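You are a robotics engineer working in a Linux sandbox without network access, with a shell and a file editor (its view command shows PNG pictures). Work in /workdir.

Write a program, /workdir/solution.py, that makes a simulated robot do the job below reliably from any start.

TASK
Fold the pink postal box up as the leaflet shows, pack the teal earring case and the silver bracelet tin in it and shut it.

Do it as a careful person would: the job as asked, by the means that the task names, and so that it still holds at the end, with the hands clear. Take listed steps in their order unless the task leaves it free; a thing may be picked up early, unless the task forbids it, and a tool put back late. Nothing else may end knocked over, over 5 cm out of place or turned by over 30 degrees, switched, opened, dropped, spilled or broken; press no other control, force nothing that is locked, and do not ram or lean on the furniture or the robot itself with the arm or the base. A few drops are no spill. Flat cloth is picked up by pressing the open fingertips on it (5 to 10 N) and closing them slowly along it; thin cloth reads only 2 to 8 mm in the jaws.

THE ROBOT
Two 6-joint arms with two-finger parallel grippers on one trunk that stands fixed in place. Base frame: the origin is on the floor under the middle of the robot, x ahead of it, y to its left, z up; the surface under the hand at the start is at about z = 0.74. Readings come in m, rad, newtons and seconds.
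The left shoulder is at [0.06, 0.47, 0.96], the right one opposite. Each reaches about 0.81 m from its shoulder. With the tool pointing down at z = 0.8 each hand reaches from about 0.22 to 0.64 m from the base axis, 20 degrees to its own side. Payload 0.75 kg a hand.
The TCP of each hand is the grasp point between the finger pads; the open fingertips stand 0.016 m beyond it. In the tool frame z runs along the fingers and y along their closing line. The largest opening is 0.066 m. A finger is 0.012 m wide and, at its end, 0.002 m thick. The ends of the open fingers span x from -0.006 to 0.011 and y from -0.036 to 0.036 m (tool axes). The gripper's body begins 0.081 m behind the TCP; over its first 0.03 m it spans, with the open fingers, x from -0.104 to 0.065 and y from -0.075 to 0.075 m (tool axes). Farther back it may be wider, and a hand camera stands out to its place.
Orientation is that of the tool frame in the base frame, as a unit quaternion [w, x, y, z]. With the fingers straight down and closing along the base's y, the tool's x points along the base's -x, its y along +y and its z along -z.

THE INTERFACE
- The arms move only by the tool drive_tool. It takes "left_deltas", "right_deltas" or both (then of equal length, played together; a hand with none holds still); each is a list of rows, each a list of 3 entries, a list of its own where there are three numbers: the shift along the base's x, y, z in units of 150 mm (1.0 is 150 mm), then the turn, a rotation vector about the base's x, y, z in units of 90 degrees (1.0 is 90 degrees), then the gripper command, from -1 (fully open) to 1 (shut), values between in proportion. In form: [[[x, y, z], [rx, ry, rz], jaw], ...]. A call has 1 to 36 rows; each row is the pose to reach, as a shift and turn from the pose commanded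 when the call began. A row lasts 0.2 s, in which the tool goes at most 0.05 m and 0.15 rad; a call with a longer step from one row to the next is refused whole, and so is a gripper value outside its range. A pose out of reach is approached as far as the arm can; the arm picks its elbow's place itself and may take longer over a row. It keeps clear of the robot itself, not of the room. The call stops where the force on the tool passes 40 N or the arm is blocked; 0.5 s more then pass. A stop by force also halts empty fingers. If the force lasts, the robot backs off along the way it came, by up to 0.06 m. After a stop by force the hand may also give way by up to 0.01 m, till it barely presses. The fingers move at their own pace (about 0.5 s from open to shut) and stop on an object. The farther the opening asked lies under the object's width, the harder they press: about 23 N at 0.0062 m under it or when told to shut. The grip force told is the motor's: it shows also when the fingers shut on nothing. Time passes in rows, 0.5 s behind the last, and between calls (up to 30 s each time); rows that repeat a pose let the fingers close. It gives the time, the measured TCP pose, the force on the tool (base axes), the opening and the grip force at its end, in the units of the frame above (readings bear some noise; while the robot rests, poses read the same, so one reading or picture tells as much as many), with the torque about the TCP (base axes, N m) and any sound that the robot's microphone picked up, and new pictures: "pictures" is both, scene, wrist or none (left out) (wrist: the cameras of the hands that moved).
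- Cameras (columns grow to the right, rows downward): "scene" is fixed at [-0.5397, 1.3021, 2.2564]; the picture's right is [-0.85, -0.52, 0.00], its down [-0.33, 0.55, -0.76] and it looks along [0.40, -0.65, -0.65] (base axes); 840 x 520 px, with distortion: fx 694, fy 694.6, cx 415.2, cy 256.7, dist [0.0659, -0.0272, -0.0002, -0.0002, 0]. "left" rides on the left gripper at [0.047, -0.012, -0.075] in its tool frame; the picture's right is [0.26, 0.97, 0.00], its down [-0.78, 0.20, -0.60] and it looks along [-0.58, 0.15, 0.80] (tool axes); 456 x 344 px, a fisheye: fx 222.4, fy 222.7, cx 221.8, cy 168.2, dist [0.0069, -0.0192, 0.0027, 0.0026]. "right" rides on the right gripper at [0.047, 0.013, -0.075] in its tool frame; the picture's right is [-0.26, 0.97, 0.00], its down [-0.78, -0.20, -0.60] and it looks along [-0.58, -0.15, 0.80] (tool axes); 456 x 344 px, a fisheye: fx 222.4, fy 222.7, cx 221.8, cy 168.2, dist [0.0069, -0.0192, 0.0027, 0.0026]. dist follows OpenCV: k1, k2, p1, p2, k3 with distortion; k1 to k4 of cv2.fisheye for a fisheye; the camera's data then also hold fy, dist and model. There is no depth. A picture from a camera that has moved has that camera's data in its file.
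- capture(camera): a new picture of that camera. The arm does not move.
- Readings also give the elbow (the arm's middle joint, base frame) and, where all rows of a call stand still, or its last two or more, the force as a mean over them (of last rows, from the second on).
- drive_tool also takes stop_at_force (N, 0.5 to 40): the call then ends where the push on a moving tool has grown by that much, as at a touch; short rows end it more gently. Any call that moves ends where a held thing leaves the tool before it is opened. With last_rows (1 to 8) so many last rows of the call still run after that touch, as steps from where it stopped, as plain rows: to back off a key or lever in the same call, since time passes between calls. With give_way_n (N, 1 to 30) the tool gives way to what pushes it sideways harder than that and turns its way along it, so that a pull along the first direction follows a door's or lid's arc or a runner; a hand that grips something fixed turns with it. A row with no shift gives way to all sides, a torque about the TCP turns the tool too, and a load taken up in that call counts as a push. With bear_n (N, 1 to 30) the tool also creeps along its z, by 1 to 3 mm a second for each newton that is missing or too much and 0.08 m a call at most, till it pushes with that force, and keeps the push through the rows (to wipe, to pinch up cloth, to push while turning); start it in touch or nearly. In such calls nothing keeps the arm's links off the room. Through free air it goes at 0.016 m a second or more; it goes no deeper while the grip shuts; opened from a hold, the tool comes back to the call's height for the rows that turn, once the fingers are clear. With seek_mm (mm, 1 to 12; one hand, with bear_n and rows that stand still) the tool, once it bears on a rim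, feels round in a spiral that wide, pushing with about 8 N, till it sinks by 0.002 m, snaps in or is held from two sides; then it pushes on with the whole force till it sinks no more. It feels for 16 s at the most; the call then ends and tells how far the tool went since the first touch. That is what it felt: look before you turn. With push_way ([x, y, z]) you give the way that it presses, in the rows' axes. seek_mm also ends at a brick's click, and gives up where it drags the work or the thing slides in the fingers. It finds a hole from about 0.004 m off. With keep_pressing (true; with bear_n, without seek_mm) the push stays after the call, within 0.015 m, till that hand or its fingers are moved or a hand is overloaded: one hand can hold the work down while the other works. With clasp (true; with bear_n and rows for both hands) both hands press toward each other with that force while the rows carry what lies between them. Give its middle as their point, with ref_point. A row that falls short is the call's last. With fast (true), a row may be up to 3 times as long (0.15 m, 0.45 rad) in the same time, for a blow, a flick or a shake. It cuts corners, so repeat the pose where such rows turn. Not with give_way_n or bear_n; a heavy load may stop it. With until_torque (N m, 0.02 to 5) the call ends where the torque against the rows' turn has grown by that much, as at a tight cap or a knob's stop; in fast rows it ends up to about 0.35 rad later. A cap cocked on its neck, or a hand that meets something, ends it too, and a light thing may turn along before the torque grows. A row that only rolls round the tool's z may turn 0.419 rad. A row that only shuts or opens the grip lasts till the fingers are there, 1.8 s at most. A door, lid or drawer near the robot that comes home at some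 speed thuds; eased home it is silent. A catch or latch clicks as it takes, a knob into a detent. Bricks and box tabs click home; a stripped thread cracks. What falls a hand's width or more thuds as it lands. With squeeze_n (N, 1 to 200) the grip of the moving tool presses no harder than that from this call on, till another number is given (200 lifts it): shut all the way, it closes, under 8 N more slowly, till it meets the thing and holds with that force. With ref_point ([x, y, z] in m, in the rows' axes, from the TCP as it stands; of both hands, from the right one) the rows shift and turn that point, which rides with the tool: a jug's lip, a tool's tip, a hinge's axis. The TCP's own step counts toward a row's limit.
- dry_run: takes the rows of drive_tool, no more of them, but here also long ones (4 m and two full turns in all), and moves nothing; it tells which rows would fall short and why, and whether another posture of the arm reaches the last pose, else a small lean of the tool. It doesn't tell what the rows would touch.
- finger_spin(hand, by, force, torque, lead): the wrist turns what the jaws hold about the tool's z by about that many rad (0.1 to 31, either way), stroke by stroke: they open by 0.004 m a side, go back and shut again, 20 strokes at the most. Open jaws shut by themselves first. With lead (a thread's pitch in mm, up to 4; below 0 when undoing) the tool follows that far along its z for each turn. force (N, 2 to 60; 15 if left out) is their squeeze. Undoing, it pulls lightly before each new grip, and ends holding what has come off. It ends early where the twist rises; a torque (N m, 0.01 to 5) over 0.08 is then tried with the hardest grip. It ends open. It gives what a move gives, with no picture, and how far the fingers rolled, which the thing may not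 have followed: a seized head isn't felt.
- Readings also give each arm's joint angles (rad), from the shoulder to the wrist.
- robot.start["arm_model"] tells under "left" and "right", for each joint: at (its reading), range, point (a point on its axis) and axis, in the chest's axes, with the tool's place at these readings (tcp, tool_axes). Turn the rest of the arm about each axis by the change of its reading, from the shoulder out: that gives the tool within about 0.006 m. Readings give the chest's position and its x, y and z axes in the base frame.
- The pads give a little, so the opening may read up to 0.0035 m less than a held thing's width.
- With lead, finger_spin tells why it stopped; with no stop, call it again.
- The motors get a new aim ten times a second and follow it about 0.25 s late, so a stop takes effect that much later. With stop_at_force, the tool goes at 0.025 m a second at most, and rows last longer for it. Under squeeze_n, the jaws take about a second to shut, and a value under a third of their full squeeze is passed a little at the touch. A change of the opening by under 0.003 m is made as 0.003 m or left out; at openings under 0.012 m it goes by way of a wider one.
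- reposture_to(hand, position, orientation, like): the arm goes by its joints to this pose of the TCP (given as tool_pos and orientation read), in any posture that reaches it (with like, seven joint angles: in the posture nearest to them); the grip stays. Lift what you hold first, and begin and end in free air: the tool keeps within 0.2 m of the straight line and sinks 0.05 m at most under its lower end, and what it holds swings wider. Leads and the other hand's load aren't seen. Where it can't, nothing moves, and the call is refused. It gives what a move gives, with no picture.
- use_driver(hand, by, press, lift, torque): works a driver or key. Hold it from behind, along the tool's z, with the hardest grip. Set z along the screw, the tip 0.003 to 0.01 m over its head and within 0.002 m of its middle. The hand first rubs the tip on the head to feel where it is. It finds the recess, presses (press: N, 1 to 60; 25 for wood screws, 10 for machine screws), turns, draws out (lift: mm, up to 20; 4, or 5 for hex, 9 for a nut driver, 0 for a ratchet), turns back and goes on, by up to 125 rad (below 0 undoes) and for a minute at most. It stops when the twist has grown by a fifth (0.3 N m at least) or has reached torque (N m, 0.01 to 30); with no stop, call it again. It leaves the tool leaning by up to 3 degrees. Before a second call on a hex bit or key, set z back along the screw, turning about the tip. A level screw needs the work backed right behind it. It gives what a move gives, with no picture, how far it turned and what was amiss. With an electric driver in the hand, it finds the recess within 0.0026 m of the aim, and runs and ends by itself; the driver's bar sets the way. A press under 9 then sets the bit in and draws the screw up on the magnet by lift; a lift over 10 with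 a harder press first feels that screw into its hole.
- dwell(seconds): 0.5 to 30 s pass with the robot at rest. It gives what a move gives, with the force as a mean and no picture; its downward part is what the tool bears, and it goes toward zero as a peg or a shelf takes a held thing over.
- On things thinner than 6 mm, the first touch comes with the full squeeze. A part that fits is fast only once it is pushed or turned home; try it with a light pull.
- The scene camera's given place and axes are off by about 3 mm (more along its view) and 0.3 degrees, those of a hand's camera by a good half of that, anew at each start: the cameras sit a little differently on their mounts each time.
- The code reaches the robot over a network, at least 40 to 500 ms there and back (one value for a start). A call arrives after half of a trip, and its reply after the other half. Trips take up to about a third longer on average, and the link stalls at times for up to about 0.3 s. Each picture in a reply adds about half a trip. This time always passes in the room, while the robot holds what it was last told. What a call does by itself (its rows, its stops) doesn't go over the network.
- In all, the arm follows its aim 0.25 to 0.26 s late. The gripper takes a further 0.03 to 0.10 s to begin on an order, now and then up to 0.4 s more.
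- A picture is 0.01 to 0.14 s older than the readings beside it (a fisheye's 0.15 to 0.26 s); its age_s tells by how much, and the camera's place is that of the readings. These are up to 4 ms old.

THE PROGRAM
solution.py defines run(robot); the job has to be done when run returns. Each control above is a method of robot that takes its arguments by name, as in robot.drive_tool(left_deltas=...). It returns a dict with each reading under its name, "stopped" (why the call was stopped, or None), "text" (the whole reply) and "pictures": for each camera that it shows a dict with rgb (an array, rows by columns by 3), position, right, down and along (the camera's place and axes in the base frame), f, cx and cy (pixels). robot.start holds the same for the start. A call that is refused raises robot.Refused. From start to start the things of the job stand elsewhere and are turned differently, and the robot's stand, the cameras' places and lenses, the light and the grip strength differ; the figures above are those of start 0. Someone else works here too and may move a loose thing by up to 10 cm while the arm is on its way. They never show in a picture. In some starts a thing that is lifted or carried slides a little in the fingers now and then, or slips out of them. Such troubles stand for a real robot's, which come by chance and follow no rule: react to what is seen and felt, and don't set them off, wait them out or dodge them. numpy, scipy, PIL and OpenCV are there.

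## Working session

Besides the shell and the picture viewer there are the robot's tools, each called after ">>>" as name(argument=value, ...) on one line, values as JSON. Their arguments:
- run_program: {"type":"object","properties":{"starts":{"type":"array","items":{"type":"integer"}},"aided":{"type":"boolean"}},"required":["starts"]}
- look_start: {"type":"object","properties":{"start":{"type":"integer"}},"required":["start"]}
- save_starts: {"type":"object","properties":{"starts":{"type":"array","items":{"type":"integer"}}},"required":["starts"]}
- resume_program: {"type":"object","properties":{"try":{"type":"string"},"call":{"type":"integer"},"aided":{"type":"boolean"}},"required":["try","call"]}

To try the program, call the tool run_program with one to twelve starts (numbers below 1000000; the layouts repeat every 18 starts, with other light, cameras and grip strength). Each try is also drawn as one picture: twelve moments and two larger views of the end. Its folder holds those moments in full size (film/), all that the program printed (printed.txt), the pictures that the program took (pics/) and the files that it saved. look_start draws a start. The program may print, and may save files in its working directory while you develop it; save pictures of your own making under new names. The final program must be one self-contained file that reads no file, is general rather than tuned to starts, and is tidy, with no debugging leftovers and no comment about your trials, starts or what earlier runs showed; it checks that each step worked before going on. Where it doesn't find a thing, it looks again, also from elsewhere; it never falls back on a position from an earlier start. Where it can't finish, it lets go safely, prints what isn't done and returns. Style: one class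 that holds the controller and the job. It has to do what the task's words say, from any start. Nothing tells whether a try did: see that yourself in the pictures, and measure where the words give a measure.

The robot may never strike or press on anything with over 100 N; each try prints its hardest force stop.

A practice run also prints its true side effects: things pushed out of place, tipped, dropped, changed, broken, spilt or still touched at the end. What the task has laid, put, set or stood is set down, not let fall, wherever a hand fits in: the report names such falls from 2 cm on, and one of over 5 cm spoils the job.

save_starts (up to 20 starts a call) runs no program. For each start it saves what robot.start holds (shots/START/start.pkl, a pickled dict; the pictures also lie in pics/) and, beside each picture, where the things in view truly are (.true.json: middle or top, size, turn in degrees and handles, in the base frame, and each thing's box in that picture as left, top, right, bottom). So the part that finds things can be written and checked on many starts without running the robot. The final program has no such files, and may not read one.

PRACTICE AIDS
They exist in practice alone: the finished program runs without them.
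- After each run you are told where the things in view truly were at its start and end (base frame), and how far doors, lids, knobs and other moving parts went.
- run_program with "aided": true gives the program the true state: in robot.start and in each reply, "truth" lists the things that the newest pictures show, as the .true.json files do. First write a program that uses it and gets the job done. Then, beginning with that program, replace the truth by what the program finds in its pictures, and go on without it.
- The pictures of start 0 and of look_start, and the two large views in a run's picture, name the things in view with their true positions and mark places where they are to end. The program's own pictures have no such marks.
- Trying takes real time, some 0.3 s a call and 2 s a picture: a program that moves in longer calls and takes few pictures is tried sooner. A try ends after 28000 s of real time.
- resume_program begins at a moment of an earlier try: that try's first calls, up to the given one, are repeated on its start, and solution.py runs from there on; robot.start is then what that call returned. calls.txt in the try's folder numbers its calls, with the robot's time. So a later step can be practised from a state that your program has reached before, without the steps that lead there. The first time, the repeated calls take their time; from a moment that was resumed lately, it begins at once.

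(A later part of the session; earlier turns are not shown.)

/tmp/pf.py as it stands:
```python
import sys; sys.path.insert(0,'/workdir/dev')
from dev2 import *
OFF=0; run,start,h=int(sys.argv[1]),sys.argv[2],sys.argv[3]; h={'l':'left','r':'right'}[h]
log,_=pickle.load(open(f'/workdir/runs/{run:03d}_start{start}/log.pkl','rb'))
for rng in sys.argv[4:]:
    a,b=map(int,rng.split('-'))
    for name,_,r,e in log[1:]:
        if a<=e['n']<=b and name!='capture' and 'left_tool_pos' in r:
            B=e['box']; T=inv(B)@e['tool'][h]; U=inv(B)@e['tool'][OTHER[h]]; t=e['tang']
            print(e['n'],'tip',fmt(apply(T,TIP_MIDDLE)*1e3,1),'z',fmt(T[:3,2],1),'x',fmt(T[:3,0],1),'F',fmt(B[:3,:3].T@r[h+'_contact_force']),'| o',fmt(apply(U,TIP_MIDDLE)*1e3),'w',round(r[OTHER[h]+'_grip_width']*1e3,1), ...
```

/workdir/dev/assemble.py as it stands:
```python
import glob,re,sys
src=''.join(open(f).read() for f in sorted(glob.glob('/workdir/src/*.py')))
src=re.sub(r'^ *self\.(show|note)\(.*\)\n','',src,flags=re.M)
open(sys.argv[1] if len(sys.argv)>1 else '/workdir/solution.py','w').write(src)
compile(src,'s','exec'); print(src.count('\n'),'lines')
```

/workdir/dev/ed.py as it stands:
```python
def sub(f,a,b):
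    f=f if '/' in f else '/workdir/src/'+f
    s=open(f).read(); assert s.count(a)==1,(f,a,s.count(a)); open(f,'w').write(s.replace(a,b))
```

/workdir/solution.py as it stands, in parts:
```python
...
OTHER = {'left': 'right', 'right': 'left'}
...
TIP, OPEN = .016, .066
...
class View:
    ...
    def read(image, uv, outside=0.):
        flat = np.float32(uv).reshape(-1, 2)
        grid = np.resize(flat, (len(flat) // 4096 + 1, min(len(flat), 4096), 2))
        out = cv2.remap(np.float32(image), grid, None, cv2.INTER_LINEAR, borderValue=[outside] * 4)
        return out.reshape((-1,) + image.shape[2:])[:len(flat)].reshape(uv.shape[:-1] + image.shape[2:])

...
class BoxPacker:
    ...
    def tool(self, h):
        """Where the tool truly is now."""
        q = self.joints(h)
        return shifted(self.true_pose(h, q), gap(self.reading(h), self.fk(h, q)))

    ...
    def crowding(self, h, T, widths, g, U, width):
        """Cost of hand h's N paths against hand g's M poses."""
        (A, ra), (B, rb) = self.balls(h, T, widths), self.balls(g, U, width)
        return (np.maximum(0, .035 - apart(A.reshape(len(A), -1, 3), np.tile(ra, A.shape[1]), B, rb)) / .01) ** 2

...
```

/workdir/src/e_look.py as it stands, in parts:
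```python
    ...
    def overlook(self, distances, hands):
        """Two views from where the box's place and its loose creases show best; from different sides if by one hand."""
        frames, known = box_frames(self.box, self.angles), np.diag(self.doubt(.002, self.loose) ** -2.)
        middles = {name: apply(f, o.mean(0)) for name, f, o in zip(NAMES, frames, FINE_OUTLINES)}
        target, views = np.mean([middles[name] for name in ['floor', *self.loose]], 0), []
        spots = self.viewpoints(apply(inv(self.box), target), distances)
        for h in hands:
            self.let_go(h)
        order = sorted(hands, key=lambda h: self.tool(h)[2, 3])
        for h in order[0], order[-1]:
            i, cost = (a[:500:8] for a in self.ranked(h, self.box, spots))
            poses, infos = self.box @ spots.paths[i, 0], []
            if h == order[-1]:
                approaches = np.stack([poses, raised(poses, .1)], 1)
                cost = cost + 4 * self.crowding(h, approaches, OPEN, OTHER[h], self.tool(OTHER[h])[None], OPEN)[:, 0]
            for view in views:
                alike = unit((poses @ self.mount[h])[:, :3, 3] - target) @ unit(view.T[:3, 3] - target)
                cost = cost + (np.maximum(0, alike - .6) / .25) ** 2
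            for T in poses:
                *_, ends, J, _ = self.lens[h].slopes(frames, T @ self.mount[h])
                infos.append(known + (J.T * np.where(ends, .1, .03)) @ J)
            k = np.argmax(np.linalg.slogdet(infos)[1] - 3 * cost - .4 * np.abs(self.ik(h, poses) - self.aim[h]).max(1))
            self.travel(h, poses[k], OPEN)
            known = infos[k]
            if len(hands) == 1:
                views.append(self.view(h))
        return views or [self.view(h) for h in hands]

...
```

```bash
cd /workdir; grep -h "^RIDGE\|^ROLLED\|^FINGER\|^TIP" src/a_head.py; for x in "1027 l 238-257" "1027 r 238-257" "1043 l 272-293" "1043 r 272-293"; do echo $x; python3 /tmp/pf.py 121 $x | head -22 | cut -c1-150; done 2>&1 | awk '{print}' | head -90
```

```text
TIP, OPEN = .016, .066
TIP_MIDDLE = np.array([4.5 * MM, 0, TIP])
FINGER = np.array([(x, y, z) for z, xs, thick in ((16, (-1, 10), 2), (-57, (-22, 24), 25), (-75, (-22, 24), 40))
RIDGE = np.array([0, -.0555, .062])       # inner rim of the front wall's top
ROLLED = dict.fromkeys((*ROLL, 'side+', 'side-', 'front ear+', 'front ear-'), 89.6)
1027 l 238-257
238 tip -27.2,-57.2,15.1 z 0.3,-0.0,-0.9 x 0.9,0.0,0.3 F -0,-0,0 | o 3,30,84 w 0.0 Fo 0,-1,-5 | 90 60 120
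239 tip -27.1,-56.7,15.4 z 0.3,-0.0,-0.9 x 0.9,0.0,0.3 F 0,-1,0 | o 64,-58,125 w 0.0 Fo 12,10,-1 | 90 60 120
240 tip -25.1,-58.8,14.0 z 0.4,-0.0,-0.9 x 0.9,0.0,0.4 F 0,-1,1 | o 65,-57,71 w 0.0 Fo 7,8,0 | 90 60 120
241 tip -25.1,-58.7,14.0 z 0.3,-0.0,-0.9 x 0.9,0.0,0.3 F 1,-1,-0 | o 61,-59,67 w 0.0 Fo 3,2,-1 | 90 60 120
242 tip -25.0,-58.6,14.0 z 0.3,-0.0,-0.9 x 0.9,0.0,0.3 F 1,-1,-0 | o 61,-56,67 w 0.0 Fo -9,-8,-1 | 90 60 120
243 tip -25.1,-58.8,13.8 z 0.4,-0.0,-0.9 x 0.9,0.0,0.4 F 1,-1,-0 | o 62,-55,63 w 0.0 Fo 5,5,4 | 90 60 119
244 tip -25.1,-58.7,13.8 z 0.3,-0.0,-0.9 x 0.9,0.0,0.3 F 0,-0,0 | o 62,-55,63 w 0.0 Fo 7,7,7 | 90 60 119
245 tip -25.2,-58.7,13.8 z 0.3,-0.0,-0.9 x 0.9,0.0,0.3 F -1,-1,-1 | o 62,-55,63 w 0.0 Fo -2,-2,12 | 90 60 119
246 tip -25.2,-54.7,15.0 z 0.4,-0.0,-0.9 x 0.9,-0.0,0.4 F -0,-0,1 | o 62,-54,62 w 0.0 Fo -3,-2,12 | 90 61 111
247 tip -25.2,-55.5,15.1 z 0.3,-0.0,-0.9 x 0.9,-0.0,0.3 F -4,6,-2 | o 62,-54,62 w 0.0 Fo -1,-2,12 | 90 64 116
248 tip -25.1,-55.7,15.1 z 0.3,-0.0,-0.9 x 0.9,-0.0,0.3 F -4,5,-1 | o 62,-54,62 w 0.0 Fo -1,0,19 | 90 64 116
249 tip -25.2,-53.2,16.6 z 0.3,-0.0,-0.9 x 0.9,0.0,0.3 F 2,-3,1 | o 62,-54,62 w 0.0 Fo 4,4,18 | 90 69 107
250 tip -25.4,-55.2,16.6 z 0.3,-0.0,-0.9 x 0.9,-0.0,0.3 F 0,-0,-0 | o 62,-54,62 w 0.0 Fo 4,3,17 | 90 70 110
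251 tip -25.3,-56.0,16.9 z 0.3,-0.0,-0.9 x 0.9,-0.0,0.3 F 1,-1,0 | o 62,-54,61 w 0.0 Fo -1,-0,23 | 90 71 109
252 tip -25.9,-53.0,16.2 z 0.3,-0.0,-0.9 x 0.9,0.0,0.3 F -1,0,-0 | o 62,-53,60 w 0.0 Fo -1,-1,22 | 90 81 98
253 tip -26.1,-53.9,16.5 z 0.3,0.0,-0.9 x 0.9,-0.0,0.3 F -2,2,-0 | o 62,-52,60 w 0.0 Fo -1,-1,23 | 90 82 98
254 tip -25.7,-51.3,16.9 z 0.3,-0.0,-0.9 x 0.9,-0.0,0.3 F -1,2,0 | o 62,-52,60 w 0.0 Fo -2,-0,23 | 90 83 98
255 tip -26.0,-51.1,16.6 z 0.3,-0.0,-0.9 x 0.9,-0.0,0.3 F -4,3,0 | o 62,-52,60 w 0.0 Fo -4,-4,22 | 90 83 97
256 tip -25.9,-51.6,16.3 z 0.3,-0.0,-0.9 x 0.9,-0.0,0.3 F -0,1,-0 | o 62,-52,60 w 0.0 Fo -1,-1,21 | 90 84 97
257 tip -25.9,-51.6,16.3 z 0.3,-0.0,-0.9 x 0.9,-0.0,0.3 F -1,1,-1 | o 59,-56,73 w 0.0 Fo 1,2,-2 | 90 82 97
1027 r 238-257
238 tip 2.6,30.0,84.1 z 0.1,-0.5,-0.8 x 0.1,-0.8,0.6 F 0,-1,-5 | o -27,-57,15 w 8.6 Fo -0,-0,0 | 90 60 120
239 tip 63.8,-58.2,125.4 z -0.1,-0.1,-1.0 x 0.8,0.6,-0.2 F 12,10,-1 | o -27,-57,15 w 8.6 Fo 0,-1,0 | 90 60 120
240 tip 64.6,-57.5,71.2 z -0.1,-0.1,-1.0 x 0.8,0.6,-0.2 F 7,8,0 | o -25,-59,14 w 8.6 Fo 0,-1,1 | 90 60 120
241 tip 61.5,-58.6,66.6 z -0.1,-0.1,-1.0 x 0.8,0.6,-0.2 F 3,2,-1 | o -25,-59,14 w 8.6 Fo 1,-1,-0 | 90 60 120
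242 tip 60.6,-55.9,66.9 z -0.1,-0.1,-1.0 x 0.8,0.6,-0.2 F -9,-8,-1 | o -25,-59,14 w 8.6 Fo 1,-1,-0 | 90 60 120
243 tip 62.0,-55.0,62.7 z -0.1,-0.1,-1.0 x 0.8,0.6,-0.2 F 5,5,4 | o -25,-59,14 w 8.6 Fo 1,-1,-0 | 90 60 119
244 tip 62.0,-54.6,62.6 z -0.1,-0.1,-1.0 x 0.8,0.6,-0.2 F 7,7,7 | o -25,-59,14 w 8.6 Fo 0,-0,0 | 90 60 119
245 tip 61.9,-54.7,62.5 z -0.1,-0.1,-1.0 x 0.8,0.6,-0.2 F -2,-2,12 | o -25,-59,14 w 8.6 Fo -1,-1,-1 | 90 60 119
246 tip 61.9,-54.4,62.5 z -0.1,-0.1,-1.0 x 0.8,0.6,-0.2 F -3,-2,12 | o -25,-55,15 w 15.6 Fo -0,-0,1 | 90 61 111
247 tip 62.3,-54.2,62.0 z -0.1,-0.1,-1.0 x 0.8,0.6,-0.2 F -1,-2,12 | o -25,-56,15 w 8.7 Fo -4,6,-2 | 90 64 116
248 tip 62.3,-54.1,62.0 z -0.1,-0.1,-1.0 x 0.8,0.6,-0.2 F -1,0,19 | o -25,-56,15 w 8.7 Fo -4,5,-1 | 90 64 116
249 tip 62.2,-53.9,61.6 z -0.1,-0.1,-1.0 x 0.8,0.6,-0.2 F 4,4,18 | o -25,-53,17 w 14.8 Fo 2,-3,1 | 90 69 107
250 tip 62.3,-53.6,61.6 z -0.1,-0.1,-1.0 x 0.8,0.6,-0.2 F 4,3,17 | o -25,-55,17 w 8.7 Fo 0,-0,-0 | 90 70 110
251 tip 62.3,-53.6,61.3 z -0.1,-0.1,-1.0 x 0.8,0.6,-0.2 F -1,-0,23 | o -25,-56,17 w 8.7 Fo 1,-1,0 | 90 71 109
252 tip 62.4,-52.8,60.3 z -0.1,-0.1,-1.0 x 0.8,0.6,-0.2 F -1,-1,22 | o -26,-53,16 w 14.8 Fo -1,0,-0 | 90 81 98
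253 tip 62.5,-52.5,60.2 z -0.1,-0.1,-1.0 x 0.8,0.6,-0.2 F -1,-1,23 | o -26,-54,16 w 8.9 Fo -2,2,-0 | 90 82 98
254 tip 62.5,-52.2,60.1 z -0.1,-0.1,-1.0 x 0.8,0.6,-0.2 F -2,-0,23 | o -26,-51,17 w 15.0 Fo -1,2,0 | 90 83 98
255 tip 62.5,-52.3,60.1 z -0.1,-0.1,-1.0 x 0.8,0.6,-0.2 F -4,-4,22 | o -26,-51,17 w 15.2 Fo -4,3,0 | 90 83 97
256 tip 62.4,-52.3,60.1 z -0.1,-0.1,-1.0 x 0.8,0.6,-0.2 F -1,-1,21 | o -26,-52,16 w 14.8 Fo -0,1,-0 | 90 84 97
257 tip 59.3,-55.6,72.8 z -0.1,-0.1,-1.0 x 0.8,0.6,-0.2 F 1,2,-2 | o -26,-52,16 w 14.8 Fo -1,1,-1 | 90 82 97
1043 l 272-293
272 tip 2.6,33.0,4.6 z -0.1,-0.7,-0.7 x 0.2,0.7,-0.7 F 2,-1,23 | o 26,-54,16 w 8.2 Fo -0,-1,-4 | 90 58 121
273 tip -0.7,30.7,79.5 z -0.1,-0.7,-0.7 x 0.1,0.7,-0.7 F 0,-1,-5 | o 25,-54,17 w 8.2 Fo -1,-1,-1 | 90 59 120
274 tip -70.9,-39.8,166.9 z 0.3,-0.0,-0.9 x -0.1,-1.0,-0.0 F 9,-7,-0 | o 25,-54,18 w 8.2 Fo 0,-1,-1 | 90 59 120
275 tip -46.9,-57.1,119.5 z 0.4,-0.0,-0.9 x 0.0,-1.0,0.0 F -3,3,0 | o 25,-54,18 w 8.2 Fo -0,0,-1 | 90 59 120
276 tip -46.5,-57.0,66.8 z 0.4,-0.0,-0.9 x -0.0,-1.0,-0.0 F -0,1,-0 | o 24,-57,18 w 8.2 Fo 0,-0,-1 | 90 59 120
277 tip -44.8,-57.5,68.8 z 0.4,-0.0,-0.9 x 0.0,-1.0,0.0 F 4,-4,-1 | o 24,-57,18 w 8.2 Fo -0,-0,-1 | 90 59 120
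278 tip -44.5,-56.3,69.5 z 0.4,0.0,-0.9 x 0.0,-1.0,-0.0 F 7,-5,-1 | o 24,-57,18 w 8.2 Fo -0,-1,-1 | 90 59 120
279 tip -46.3,-55.9,63.4 z 0.4,0.0,-0.9 x 0.0,-1.0,-0.0 F 0,0,4 | o 25,-57,18 w 8.2 Fo 0,-1,-2 | 90 60 120
280 tip -46.3,-55.9,63.3 z 0.4,0.0,-0.9 x 0.0,-1.0,0.0 F 7,-6,8 | o 25,-57,18 w 8.2 Fo 0,-0,-2 | 90 60 120
281 tip -47.3,-55.5,63.3 z 0.4,0.0,-0.9 x 0.0,-1.0,0.0 F -1,1,11 | o 24,-57,18 w 8.2 Fo -1,0,-3 | 90 60 120
282 tip -48.2,-53.5,62.7 z 0.4,0.0,-0.9 x 0.0,-1.0,-0.0 F 4,-3,13 | o 26,-49,19 w 13.7 Fo 4,9,-1 | 90 65 109
283 tip -48.4,-53.4,62.3 z 0.4,0.0,-0.9 x 0.0,-1.0,-0.0 F 4,-3,13 | o 26,-52,19 w 8.6 Fo 3,9,-1 | 90 70 110
284 tip -48.4,-53.4,62.3 z 0.4,0.0,-0.9 x 0.0,-1.0,-0.0 F 2,0,17 | o 26,-53,19 w 8.6 Fo -0,2,0 | 90 70 110
285 tip -48.4,-53.4,62.2 z 0.4,0.0,-0.9 x 0.0,-1.0,-0.0 F 3,1,18 | o 26,-50,21 w 14.8 Fo 0,-0,-0 | 90 70 109
286 tip -48.5,-52.9,61.8 z 0.4,0.0,-0.9 x 0.0,-1.0,-0.0 F 2,-0,17 | o 26,-52,21 w 8.6 Fo 2,6,-0 | 90 70 110
287 tip -48.5,-53.0,61.7 z 0.4,0.0,-0.9 x 0.0,-1.0,-0.0 F -1,3,20 | o 25,-52,21 w 8.6 Fo 1,6,1 | 90 71 109
288 tip -48.7,-51.7,60.7 z 0.4,0.0,-0.9 x 0.0,-1.0,-0.0 F -1,2,21 | o 26,-50,19 w 14.8 Fo 3,8,-2 | 90 80 99
289 tip -49.3,-52.4,60.6 z 0.3,0.0,-0.9 x 0.0,-1.0,-0.0 F -1,2,22 | o 26,-54,17 w 8.6 Fo 0,3,-1 | 90 81 99
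290 tip -49.4,-52.3,60.6 z 0.3,0.0,-0.9 x 0.0,-1.0,-0.0 F -1,2,21 | o 27,-52,20 w 14.4 Fo -3,-8,0 | 90 81 99
291 tip -49.4,-52.3,60.6 z 0.3,0.0,-0.9 x 0.0,-1.0,-0.0 F -1,3,18 | o 27,-52,20 w 14.8 Fo -3,-7,-1 | 90 81 99
292 tip -49.7,-51.9,60.5 z 0.3,0.0,-0.9 x 0.0,-1.0,-0.0 F 0,-0,19 | o 26,-50,20 w 14.8 Fo -0,-3,0 | 90 81 99
293 tip -44.3,-56.4,77.5 z 0.4,0.0,-0.9 x 0.0,-1.0,0.0 F 3,-2,0 | o 26,-50,20 w 14.4 Fo -1,-2,-0 | 90 80 99
1043 r 272-293
272 tip 26.0,-54.1,16.3 z -0.3,-0.0,-0.9 x -0.9,0.0,0.3 F -0,-1,-4 | o 3,33,5 w 0.0 Fo 2,-1,23 | 90 58 121
273 tip 25.4,-54.2,17.1 z -0.3,-0.0,-0.9 x -0.9,0.0,0.3 F -1,-1,-1 | o -1,31,79 w 0.0 Fo 0,-1,-5 | 90 59 120
274 tip 25.4,-54.1,17.7 z -0.3,-0.0,-0.9 x -0.9,0.0,0.3 F 0,-1,-1 | o -71,-40,167 w 0.0 Fo 9,-7,-0 | 90 59 120
275 tip 25.5,-54.0,17.7 z -0.3,-0.0,-0.9 x -0.9,0.0,0.3 F -0,0,-1 | o -47,-57,120 w 0.0 Fo -3,3,0 | 90 59 120
276 tip 24.4,-57.4,18.0 z -0.3,-0.0,-0.9 x -0.9,0.0,0.3 F 0,-0,-1 | o -46,-57,67 w 0.0 Fo -0,1,-0 | 90 59 120
277 tip 24.4,-57.3,18.1 z -0.3,-0.0,-0.9 x -0.9,0.0,0.3 F -0,-0,-1 | o -45,-57,69 w 0.0 Fo 4,-4,-1 | 90 59 120
278 tip 24.4,-57.3,18.2 z -0.3,-0.0,-0.9 x -0.9,0.0,0.3 F -0,-1,-1 | o -45,-56,69 w 0.0 Fo 7,-5,-1 | 90 59 120
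279 tip 24.7,-57.4,18.1 z -0.3,-0.0,-0.9 x -0.9,0.0,0.3 F 0,-1,-2 | o -46,-56,63 w 0.0 Fo 0,0,4 | 90 60 120
280 tip 24.6,-57.5,18.0 z -0.3,-0.0,-0.9 x -0.9,0.0,0.3 F 0,-0,-2 | o -46,-56,63 w 0.0 Fo 7,-6,8 | 90 60 120
281 tip 24.0,-57.1,17.9 z -0.3,-0.0,-0.9 x -0.9,0.0,0.3 F -1,0,-3 | o -47,-56,63 w 0.0 Fo -1,1,11 | 90 60 120
282 tip 25.6,-48.8,19.2 z -0.3,-0.0,-0.9 x -0.9,0.0,0.3 F 4,9,-1 | o -48,-53,63 w 0.0 Fo 4,-3,13 | 90 65 109
283 tip 25.8,-52.5,18.6 z -0.3,0.0,-0.9 x -0.9,0.0,0.3 F 3,9,-1 | o -48,-53,62 w 0.0 Fo 4,-3,13 | 90 70 110
284 tip 25.8,-53.0,18.6 z -0.3,0.0,-0.9 x -0.9,0.0,0.3 F -0,2,0 | o -48,-53,62 w 0.0 Fo 2,0,17 | 90 70 110
285 tip 25.5,-50.3,20.9 z -0.3,-0.0,-0.9 x -0.9,-0.0,0.3 F 0,-0,-0 | o -48,-53,62 w 0.0 Fo 3,1,18 | 90 70 109
286 tip 25.5,-52.2,20.7 z -0.3,0.0,-0.9 x -0.9,0.0,0.3 F 2,6,-0 | o -48,-53,62 w 0.0 Fo 2,-0,17 | 90 70 110
287 tip 25.4,-52.4,20.6 z -0.3,0.0,-0.9 x -0.9,-0.0,0.3 F 1,6,1 | o -49,-53,62 w 0.0 Fo -1,3,20 | 90 71 109
288 tip 26.5,-50.1,18.7 z -0.3,0.0,-0.9 x -0.9,0.0,0.3 F 3,8,-2 | o -49,-52,61 w 0.0 Fo -1,2,21 | 90 80 99
289 tip 26.0,-53.9,17.5 z -0.3,0.0,-0.9 x -0.9,0.0,0.3 F 0,3,-1 | o -49,-52,61 w 0.0 Fo -1,2,22 | 90 81 99
290 tip 26.7,-51.5,19.9 z -0.3,-0.0,-0.9 x -0.9,0.0,0.3 F -3,-8,0 | o -49,-52,61 w 0.0 Fo -1,2,21 | 90 81 99
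291 tip 26.6,-51.5,20.1 z -0.3,-0.0,-0.9 x -0.9,0.0,0.3 F -3,-7,-1 | o -49,-52,61 w 0.0 Fo -1,3,18 | 90 81 99
292 tip 26.4,-50.3,20.2 z -0.3,-0.0,-0.9 x -0.9,0.0,0.3 F -0,-3,0 | o -50,-52,61 w 0.0 Fo 0,-0,19 | 90 81 99
293 tip 26.3,-50.2,20.3 z -0.3,-0.0,-0.9 x -0.9,0.0,0.3 F -1,-2,-0 | o -44,-56,78 w 0.0 Fo 3,-2,0 | 90 80 99
```

```bash
cd /workdir; cat > /tmp/x.py <<'E'
from ed import sub
sub('e_look.py','''                cost = cost + 4 * self.crowding(h, approaches, OPEN, OTHER[h], self.tool(OTHER[h])[None], OPEN)[:, 0]
''','''                crowding = self.crowding(h, approaches, OPEN, OTHER[h], self.tool(OTHER[h])[None], OPEN)[:, 0]
                cost = cost + 4 * np.minimum(crowding, 1)       # at worst, the other hand has to make way
''')
E
PYTHONPATH=dev python3 /tmp/x.py; python3 dev/assemble.py; python3 dev/unused.py solution.py; awk 'length>120' solution.py; python3 -c "import ast;ast.parse(open('solution.py').read())"; grep -n -A3 "approaches = " solution.py; grep -n -B2 -A8 "least = item" solution.py; mkdir -p bak/17; cp src/* bak/17/; cp solution.py bak/solution_122.py
```

```text
1920 lines
unused method __init__
unused method __init__
unused method __init__
unused global run
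1495:                approaches = np.stack([poses, raised(poses, .1)], 1)
1496-                crowding = self.crowding(h, approaches, OPEN, OTHER[h], self.tool(OTHER[h])[None], OPEN)[:, 0]
1497-                cost = cost + 4 * np.minimum(crowding, 1)       # at worst, the other hand has to make way
1498-            for view in views:
1538-        """Take an item's pose from a view, if it shows there; a narrow search leaves less room for a mistake."""
1539-        item, T = ITEMS[name], pose(near)
1540:        least = item.least * (.7 if span < .1 else 1)
1541-        for reach, cell in ((span, .0025), (.014, .0008)):
1542-            T, score = item.match(view, T[:2, 3], self.ground(T[:3, 3]) + ITEM_HEIGHT, reach, cell)
1543-        if score < least or any(np.linalg.norm((self.box @ U - T)[:2, 3]) < .035 for U in self.packed.values()):
1544-            return False
1545-        self.items[name], half = raised(T, self.ground(T[:3, 3]) - TABLE), ITEM_WIDTH / 2 * (EX + EY)
1546-        self.blocks[name] = self.items[name], -half, half + ITEM_HEIGHT * EZ
1547-        return True
1548-
```

>>> run_program(starts=[2022,2023,2024,2025,2026,2027,2028,2029,2030,2031,2032,2033])

```text
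start 2022: the program ran to its end; ended at 1755 s after 537 calls; force stops 0; side effects: none; picture: runs/122_start2022/film.png
truly, at the start (base frame, m): pink postal box middle [0.3, 0.159, 0.741], turned -137.0 degrees; pink postal box inside top [0.301, 0.157, 0.743], turned -137.0 degrees; silver bracelet tin middle [0.642, -0.107, 0.757], turned -56.0 degrees; pink postal box back wall middle [0.362, 0.093, 0.741], turned to -0.0 degrees (shut 90.0, open 0.0); pink postal box left side middle [0.384, 0.238, 0.741], turned to -0.0 degrees (shut 90.0, open 0.0); pink postal box front wall middle [0.238, 0.225, 0.741], turned to -0.0 degrees (shut 90.0, open 0.0); pink postal box right side middle [0.216, 0.079, 0.741], turned to -0.0 degrees (shut 90.0, open 0.0); pink postal box left back ear middle [0.444, 0.174, 0.741], turned to 0.0 degrees (shut 90.0, open 0.0); pink postal box wall top middle [0.215, 0.248, 0.741], turned to -0.0 degrees (shut 90.0, open 0.0); pink postal box right back ear middle [0.276, 0.016, 0.741], turned to 0.0 degrees (shut 90.0, open 0.0); pink postal box left front ear middle [0.324, 0.302, 0.741], turned to -0.0 degrees (shut 90.0, open 0.0); pink postal box lid middle [0.421, 0.031, 0.741], turned to -0.0 degrees (shut 90.0, open 0.0); pink postal box right front ear middle [0.156, 0.143, 0.741], turned to -0.0 degrees (shut 90.0, open 0.0); pink postal box inner wall middle [0.193, 0.271, 0.741], turned to -0.0 degrees (shut 90.0, open 0.0); pink postal box left lid wing middle [0.498, 0.099, 0.741], turned to 0.0 degrees (shut 90.0, open 0.0); pink postal box right lid wing middle [0.349, -0.042, 0.741], turned to 0.0 degrees (shut 90.0, open 0.0)
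truly, at the end (base frame, m): pink postal box middle [0.325, 0.063, 0.741], turned -7.0 degrees; pink postal box inside top [0.325, 0.065, 0.743], turned -7.0 degrees; pink postal box back wall middle [0.333, 0.125, 0.771], turned to 88.0 degrees (shut 90.0, open 0.0)
truly, parts that move: pink postal box back wall turns from 90 (shut) to 0 (open) degrees: -0 at the start, -1.2 to 90.5 on the way, 88 at the end; pink postal box left side turns from 90 (shut) to 0 (open) degrees: -0 at the start, -0 to 154.4 on the way, 89.8 at the end; pink postal box front wall turns from 90 (shut) to 0 (open) degrees: -0 at the start, -0.1 to 90.5 on the way, 89.5 at the end; pink postal box right side turns from 90 (shut) to 0 (open) degrees: -0 at the start, -0 to 151.7 on the way, 89.8 at the end; pink postal box left back ear turns from 90 (shut) to 0 (open) degrees: 0 at the start, -56 to 156.3 on the way, 89.5 at the end; pink postal box wall top turns from 90 (shut) to 0 (open) degrees: -0 at the start, -3.4 to 97 on the way, 89.2 at the end; pink postal box right back ear turns from 90 (shut) to 0 (open) degrees: 0 at the start, -46.6 to 153.4 on the way, 89.5 at the end; pink postal box left front ear turns from 90 (shut) to 0 (open) degrees: -0 at the start, -56.1 to 153.9 on the way, 89.6 at the end
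The box is folded, packed and shut.

start 2023: the program ran to its end; ended at 1840 s after 580 calls; force stops 1, the hardest at 40 N; side effects: none; picture: runs/122_start2023/film.png
truly, at the start (base frame, m): pink postal box middle [0.384, 0.035, 0.741], turned 152.0 degrees; teal earring case middle [0.444, -0.356, 0.757], turned 113.0 degrees; pink postal box inside top [0.383, 0.034, 0.743], turned 152.0 degrees; silver bracelet tin middle [0.358, -0.382, 0.757], turned 107.0 degrees; pink postal box right back ear middle [0.241, 0.012, 0.741], turned to 0.0 degrees (shut 90.0, open 0.0); pink postal box back wall middle [0.341, -0.045, 0.741], turned to -0.0 degrees (shut 90.0, open 0.0); pink postal box right lid wing middle [0.209, -0.074, 0.741], turned to 0.0 degrees (shut 90.0, open 0.0); pink postal box lid middle [0.301, -0.12, 0.741], turned to -0.0 degrees (shut 90.0, open 0.0); pink postal box right side middle [0.282, 0.09, 0.741], turned to -0.0 degrees (shut 90.0, open 0.0); grey order pad middle [0.401, -0.369, 0.744], turned 107.0 degrees; pink postal box lid flap middle [0.263, -0.192, 0.741], turned to -0.0 degrees (shut 90.0, open 0.0); pink postal box left back ear middle [0.444, -0.097, 0.741], turned to 0.0 degrees (shut 90.0, open 0.0); pink postal box right front ear middle [0.323, 0.167, 0.741], turned to -0.0 degrees (shut 90.0, open 0.0); pink postal box left lid wing middle [0.39, -0.171, 0.741], turned to 0.0 degrees (shut 90.0, open 0.0); pink postal box front wall middle [0.427, 0.115, 0.741], turned to -0.0 degrees (shut 90.0, open 0.0); pink postal box left side middle [0.486, -0.02, 0.741], turned to -0.0 degrees (shut 90.0, open 0.0)
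truly, at the end (base frame, m): pink postal box inside top [0.37, 0.094, 0.743], turned -139.0 degrees; grey order pad middle [0.401, -0.369, 0.744], turned 107.0 degrees; pink postal box wall top middle [0.331, 0.139, 0.8], turned to 88.5 degrees (shut 90.0, open 0.0); pink postal box front wall middle [0.329, 0.142, 0.771], turned to 89.5 degrees (shut 90.0, open 0.0); pink postal box inner wall middle [0.334, 0.136, 0.771], turned to 90.8 degrees (shut 90.0, open 0.0); pink postal box lid flap middle [0.336, 0.133, 0.768], turned to 84.5 degrees (shut 90.0, open 0.0); pink postal box left side middle [0.434, 0.151, 0.771], turned to 91.1 degrees (shut 90.0, open 0.0); pink postal box left lid wing middle [0.433, 0.142, 0.775], turned to 98.4 degrees (shut 90.0, open 0.0); pink postal box lid middle [0.374, 0.09, 0.796], turned to 95.3 degrees (shut 90.0, open 0.0)
truly, parts that move: pink postal box right back ear turns from 90 (shut) to 0 (open) degrees: 0 at the start, -47.1 to 155.1 on the way, 89.5 at the end; pink postal box back wall turns from 90 (shut) to 0 (open) degrees: -0 at the start, -0.7 to 90.5 on the way, 88 at the end; pink postal box right lid wing turns from 90 (shut) to 0 (open) degrees: 0 at the start, 0 to 168.4 on the way, 94.7 at the end; pink postal box lid turns from 90 (shut) to 0 (open) degrees: -0 at the start, -0.1 to 95.4 on the way, 95.3 at the end; pink postal box right side turns from 90 (shut) to 0 (open) degrees: -0 at the start, -0 to 151.9 on the way, 89.8 at the end; pink postal box lid flap turns from 90 (shut) to 0 (open) degrees: -0 at the start, -0 to 115 on the way, 84.5 at the end; pink postal box left back ear turns from 90 (shut) to 0 (open) degrees: 0 at the start, -70.4 to 153.1 on the way, 89.5 at the end; pink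 postal box right front ear turns from 90 (shut) to 0 (open) degrees: -0 at the start, -44.3 to 156.1 on the way, 89.6 at the end
lifting the inner wall: the hand does not get to its place
locking the inner wall: stopped in row 4 (left hand): the force on the tool passed its limit at 40 N (the readings are from after the stop); the commanded pose is now the measured one
The box is folded, packed and shut.

start 2024: the program ran to its end; ended at 1773 s after 533 calls; force stops 0; side effects: none; picture: runs/122_start2024/film.png
truly, at the start (base frame, m): pink postal box middle [0.449, 0.04, 0.741], turned -170.0 degrees; teal earring case middle [0.365, -0.303, 0.757], turned -132.0 degrees; pink postal box inside top [0.45, 0.038, 0.743], turned -170.0 degrees; silver bracelet tin middle [0.426, -0.37, 0.757], turned -138.0 degrees; pink postal box right side middle [0.335, 0.02, 0.741], turned to -0.0 degrees (shut 90.0, open 0.0); pink postal box right front ear middle [0.321, 0.106, 0.741], turned to -0.0 degrees (shut 90.0, open 0.0); grey order pad middle [0.395, -0.337, 0.744], turned -138.0 degrees; pink postal box right back ear middle [0.35, -0.066, 0.741], turned to 0.0 degrees (shut 90.0, open 0.0); pink postal box front wall middle [0.434, 0.129, 0.741], turned to -0.0 degrees (shut 90.0, open 0.0); pink postal box wall top middle [0.428, 0.161, 0.741], turned to -0.0 degrees (shut 90.0, open 0.0); pink postal box inner wall middle [0.423, 0.192, 0.741], turned to -0.0 degrees (shut 90.0, open 0.0); pink postal box lid flap middle [0.493, -0.214, 0.741], turned to -0.0 degrees (shut 90.0, open 0.0); pink postal box back wall middle [0.465, -0.05, 0.741], turned to -0.0 degrees (shut 90.0, open 0.0); pink postal box right lid wing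 middle [0.378, -0.154, 0.741], turned to 0.0 degrees (shut 90.0, open 0.0); pink postal box lid middle [0.479, -0.134, 0.741], turned to -0.0 degrees (shut 90.0, open 0.0); pink postal box left front ear middle [0.548, 0.145, 0.741], turned to -0.0 degrees (shut 90.0, open 0.0)
truly, at the end (base frame, m): pink postal box inside top [0.345, 0.08, 0.743], turned -149.0 degrees; grey order pad middle [0.395, -0.337, 0.744], turned -138.0 degrees; pink postal box wall top middle [0.314, 0.131, 0.8], turned to 89.0 degrees (shut 90.0, open 0.0); pink postal box left front ear middle [0.363, 0.16, 0.77], turned to 89.6 degrees (shut 90.0, open 0.0); pink postal box front wall middle [0.312, 0.134, 0.771], turned to 89.5 degrees (shut 90.0, open 0.0); pink postal box inner wall middle [0.316, 0.128, 0.771], turned to 90.3 degrees (shut 90.0, open 0.0); pink postal box lid flap middle [0.318, 0.124, 0.769], turned to 84.5 degrees (shut 90.0, open 0.0); pink postal box left side middle [0.418, 0.126, 0.771], turned to 90.3 degrees (shut 90.0, open 0.0); pink postal box lid middle [0.348, 0.075, 0.796], turned to 95.2 degrees (shut 90.0, open 0.0)
truly, parts that move: pink postal box right side turns from 90 (shut) to 0 (open) degrees: -0 at the start, -0 to 158.4 on the way, 90 at the end; pink postal box right front ear turns from 90 (shut) to 0 (open) degrees: -0 at the start, -69 to 153 on the way, 89.6 at the end; pink postal box right back ear turns from 90 (shut) to 0 (open) degrees: 0 at the start, -68.9 to 154.9 on the way, 89.5 at the end; pink postal box front wall turns from 90 (shut) to 0 (open) degrees: -0 at the start, -0.1 to 90.5 on the way, 89.5 at the end; pink postal box wall top turns from 90 (shut) to 0 (open) degrees: -0 at the start, -0 to 97.3 on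 the way, 89 at the end; pink postal box inner wall turns from 90 (shut) to 0 (open) degrees: -0 at the start, -0 to 110.2 on the way, 90.3 at the end; pink postal box lid flap turns from 90 (shut) to 0 (open) degrees: -0 at the start, -0 to 108.7 on the way, 84.5 at the end; pink postal box back wall turns from 90 (shut) to 0 (open) degrees: -0 at the start, -0.7 to 90.5 on the way, 88 at the end
The box is folded, packed and shut.

start 2025: the program ran to its end; ended at 1738 s after 509 calls; force stops 0; side effects: none; picture: runs/122_start2025/film.png
truly, at the start (base frame, m): pink postal box middle [0.408, 0.032, 0.741], turned 143.0 degrees; teal earring case middle [0.507, -0.364, 0.757], turned 69.0 degrees; pink postal box inside top [0.407, 0.031, 0.743], turned 143.0 degrees; silver bracelet tin middle [0.427, -0.322, 0.757], turned 63.0 degrees; pink postal box right back ear middle [0.263, 0.03, 0.741], turned to 0.0 degrees (shut 90.0, open 0.0); pink postal box right side middle [0.315, 0.101, 0.741], turned to -0.0 degrees (shut 90.0, open 0.0); pink postal box back wall middle [0.354, -0.041, 0.741], turned to -0.0 degrees (shut 90.0, open 0.0); pink postal box right lid wing middle [0.219, -0.051, 0.741], turned to 0.0 degrees (shut 90.0, open 0.0); grey order pad middle [0.467, -0.343, 0.744], turned 63.0 degrees; pink postal box lid middle [0.303, -0.11, 0.741], turned to -0.0 degrees (shut 90.0, open 0.0); pink postal box right front ear middle [0.367, 0.171, 0.741], turned to -0.0 degrees (shut 90.0, open 0.0); pink postal box left lid wing middle [0.384, -0.173, 0.741], turned to 0.0 degrees (shut 90.0, open 0.0); pink postal box lid flap middle [0.255, -0.174, 0.741], turned to -0.0 degrees (shut 90.0, open 0.0); pink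 postal box front wall middle [0.462, 0.105, 0.741], turned to -0.0 degrees (shut 90.0, open 0.0); pink postal box left back ear middle [0.448, -0.107, 0.741], turned to 0.0 degrees (shut 90.0, open 0.0); pink postal box wall top middle [0.481, 0.131, 0.741], turned to -0.0 degrees (shut 90.0, open 0.0)
truly, at the end (base frame, m): pink postal box inside top [0.334, 0.067, 0.743], turned -148.0 degrees; grey order pad middle [0.467, -0.343, 0.744], turned 63.0 degrees; pink postal box wall top middle [0.302, 0.118, 0.799], turned to 93.3 degrees (shut 90.0, open 0.0); pink postal box left front ear middle [0.35, 0.149, 0.771], turned to 89.6 degrees (shut 90.0, open 0.0); pink postal box front wall middle [0.3, 0.121, 0.771], turned to 89.5 degrees (shut 90.0, open 0.0); pink postal box inner wall middle [0.304, 0.115, 0.77], turned to 86.0 degrees (shut 90.0, open 0.0); pink postal box lid flap middle [0.306, 0.111, 0.768], turned to 84.4 degrees (shut 90.0, open 0.0)
truly, parts that move: pink postal box right back ear turns from 90 (shut) to 0 (open) degrees: 0 at the start, -47.8 to 155.8 on the way, 89.5 at the end; pink postal box right side turns from 90 (shut) to 0 (open) degrees: -0 at the start, -0 to 152 on the way, 89.8 at the end; pink postal box back wall turns from 90 (shut) to 0 (open) degrees: -0 at the start, -0.2 to 90.5 on the way, 88 at the end; pink postal box right lid wing turns from 90 (shut) to 0 (open) degrees: 0 at the start, 0 to 171.4 on the way, 96.9 at the end; pink postal box lid turns from 90 (shut) to 0 (open) degrees: -0 at the start, -0.2 to 95.4 on the way, 95.3 at the end; pink postal box right front ear turns from 90 (shut) to 0 (open) degrees: -0 at the start, -47.9 to 153.9 on the way, 89.6 at the end; pink postal box left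 lid wing turns from 90 (shut) to 0 (open) degrees: 0 at the start, 0 to 170.3 on the way, 96.9 at the end; pink postal box lid flap turns from 90 (shut) to 0 (open) degrees: -0 at the start, -0 to 110.2 on the way, 84.4 at the end
The box is folded, packed and shut.

start 2026: the program ran to its end; ended at 1751 s after 544 calls; force stops 1, the hardest at 40 N; side effects: none; picture: runs/122_start2026/film.png
truly, at the start (base frame, m): pink postal box middle [0.374, 0.208, 0.741], turned -169.0 degrees; teal earring case middle [0.648, -0.132, 0.757], turned 81.0 degrees; pink postal box inside top [0.374, 0.207, 0.743], turned -169.0 degrees; silver bracelet tin middle [0.562, -0.108, 0.757], turned 75.0 degrees; pink postal box front wall middle [0.356, 0.297, 0.741], turned to -0.0 degrees (shut 90.0, open 0.0); pink postal box wall top middle [0.35, 0.329, 0.741], turned to -0.0 degrees (shut 90.0, open 0.0); pink postal box inner wall middle [0.343, 0.36, 0.741], turned to -0.0 degrees (shut 90.0, open 0.0); pink postal box left front ear middle [0.47, 0.317, 0.741], turned to -0.0 degrees (shut 90.0, open 0.0); pink postal box right front ear middle [0.243, 0.271, 0.741], turned to -0.0 degrees (shut 90.0, open 0.0); pink postal box left side middle [0.487, 0.231, 0.741], turned to -0.0 degrees (shut 90.0, open 0.0); pink postal box right side middle [0.26, 0.185, 0.741], turned to -0.0 degrees (shut 90.0, open 0.0); pink postal box back wall middle [0.392, 0.119, 0.741], turned to -0.0 degrees (shut 90.0, open 0.0); pink postal box left back ear middle [0.504, 0.145, 0.741], turned to 0.0 degrees (shut 90.0, open 0.0); pink postal box right back ear middle [0.278, 0.1, 0.741], turned to 0.0 degrees (shut 90.0, open 0.0); leaflet middle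 [0.628, 0.37, 0.873], turned -62.0 degrees; pink postal box lid middle [0.408, 0.035, 0.741], turned to -0.0 degrees (shut 90.0, open 0.0)
truly, at the end (base frame, m): pink postal box inside top [0.316, 0.126, 0.743], turned -138.0 degrees; pink postal box wall top middle [0.275, 0.17, 0.799], turned to 93.9 degrees (shut 90.0, open 0.0); pink postal box left side middle [0.379, 0.186, 0.771], turned to 90.1 degrees (shut 90.0, open 0.0); pink postal box front wall middle [0.273, 0.173, 0.771], turned to 89.6 degrees (shut 90.0, open 0.0); pink postal box inner wall middle [0.278, 0.168, 0.77], turned to 86.5 degrees (shut 90.0, open 0.0); pink postal box lid flap middle [0.281, 0.165, 0.769], turned to 83.7 degrees (shut 90.0, open 0.0); leaflet middle [0.628, 0.37, 0.873], turned -62.0 degrees; pink postal box lid middle [0.32, 0.122, 0.797], turned to 94.9 degrees (shut 90.0, open 0.0)
truly, parts that move: pink postal box front wall turns from 90 (shut) to 0 (open) degrees: -0 at the start, -0.1 to 90.5 on the way, 89.6 at the end; pink postal box wall top turns from 90 (shut) to 0 (open) degrees: -0 at the start, -0 to 96.6 on the way, 93.9 at the end; pink postal box inner wall turns from 90 (shut) to 0 (open) degrees: -0 at the start, -0 to 109.6 on the way, 86.5 at the end; pink postal box left front ear turns from 90 (shut) to 0 (open) degrees: -0 at the start, -73.2 to 153.8 on the way, 89.6 at the end; pink postal box right front ear turns from 90 (shut) to 0 (open) degrees: -0 at the start, -50.7 to 155.7 on the way, 89.6 at the end; pink postal box left side turns from 90 (shut) to 0 (open) degrees: -0 at the start, -0 to 159.4 on the way, 90.1 at the end; pink postal box right side turns from 90 (shut) to 0 (open) degrees: -0 at the start, -0 to 152.8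 on the way, 90.2 at the end; pink postal box back wall turns from 90 (shut) to 0 (open) degrees: -0 at the start, -0.7 to 90.5 on the way, 88 at the end
locking the inner wall: stopped in row 4 (left hand): the force on the tool passed its limit at 40 N (the readings are from after the stop); the commanded pose is now the measured one
The box is folded, packed and shut.

start 2027: the program ran to its end; ended at 1694 s after 541 calls; force stops 0; side effects: none; picture: runs/122_start2027/film.png
truly, at the start (base frame, m): pink postal box middle [0.357, 0.196, 0.741], turned -153.0 degrees; teal earring case middle [0.619, -0.093, 0.757], turned -139.0 degrees; pink postal box inside top [0.357, 0.194, 0.743], turned -153.0 degrees; silver bracelet tin middle [0.67, -0.167, 0.757], turned -145.0 degrees; pink postal box back wall middle [0.398, 0.115, 0.741], turned to -0.0 degrees (shut 90.0, open 0.0); pink postal box front wall middle [0.315, 0.276, 0.741], turned to -0.0 degrees (shut 90.0, open 0.0); pink postal box left side middle [0.46, 0.248, 0.741], turned to -0.0 degrees (shut 90.0, open 0.0); pink postal box wall top middle [0.301, 0.305, 0.741], turned to -0.0 degrees (shut 90.0, open 0.0); pink postal box right side middle [0.254, 0.143, 0.741], turned to -0.0 degrees (shut 90.0, open 0.0); pink postal box left back ear middle [0.499, 0.17, 0.741], turned to 0.0 degrees (shut 90.0, open 0.0); pink postal box left front ear middle [0.42, 0.326, 0.741], turned to -0.0 degrees (shut 90.0, open 0.0); pink postal box right back ear middle [0.294, 0.065, 0.741], turned to 0.0 degrees (shut 90.0, open 0.0); pink postal box right front ear middle [0.214, 0.221, 0.741], turned to -0.0 degrees (shut 90.0, open 0.0); pink postal box inner wall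 middle [0.286, 0.334, 0.741], turned to -0.0 degrees (shut 90.0, open 0.0); pink postal box lid middle [0.437, 0.039, 0.741], turned to -0.0 degrees (shut 90.0, open 0.0); pink postal box left lid wing middle [0.53, 0.083, 0.741], turned to 0.0 degrees (shut 90.0, open 0.0)
truly, at the end (base frame, m): pink postal box inside top [0.348, 0.105, 0.743], turned -138.0 degrees; pink postal box wall top middle [0.308, 0.15, 0.8], turned to 80.5 degrees (shut 90.0, open 0.0); pink postal box front wall middle [0.306, 0.152, 0.771], turned to 89.6 degrees (shut 90.0, open 0.0); pink postal box inner wall middle [0.31, 0.147, 0.772], turned to 98.7 degrees (shut 90.0, open 0.0); pink postal box lid flap middle [0.313, 0.143, 0.77], turned to 85.1 degrees (shut 90.0, open 0.0); pink postal box left side middle [0.411, 0.164, 0.771], turned to 89.8 degrees (shut 90.0, open 0.0); leaflet middle [0.65, 0.416, 0.873], turned -32.0 degrees; pink postal box lid middle [0.351, 0.101, 0.797], turned to 94.7 degrees (shut 90.0, open 0.0)
truly, parts that move: pink postal box back wall turns from 90 (shut) to 0 (open) degrees: -0 at the start, -0.6 to 90.5 on the way, 88 at the end; pink postal box front wall turns from 90 (shut) to 0 (open) degrees: -0 at the start, -0.2 to 90.5 on the way, 89.6 at the end; pink postal box left side turns from 90 (shut) to 0 (open) degrees: -0 at the start, -0 to 151.7 on the way, 89.8 at the end; pink postal box wall top turns from 90 (shut) to 0 (open) degrees: -0 at the start, -0 to 82.8 on the way, 80.5 at the end; pink postal box right side turns from 90 (shut) to 0 (open) degrees: -0 at the start, -0 to 155.8 on the way, 89.9 at the end; pink postal box left back ear turns from 90 (shut) to 0 (open) degrees: 0 at the start, -46.4 to 153.1 on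 the way, 89.5 at the end; pink postal box left front ear turns from 90 (shut) to 0 (open) degrees: -0 at the start, -46.4 to 153.9 on the way, 89.6 at the end; pink postal box right back ear turns from 90 (shut) to 0 (open) degrees: 0 at the start, -60.3 to 155.6 on the way, 89.5 at the end
The box is folded, packed and shut.

start 2028: the program ran to its end; ended at 1466 s after 476 calls; force stops 0; side effects: none; picture: runs/122_start2028/film.png
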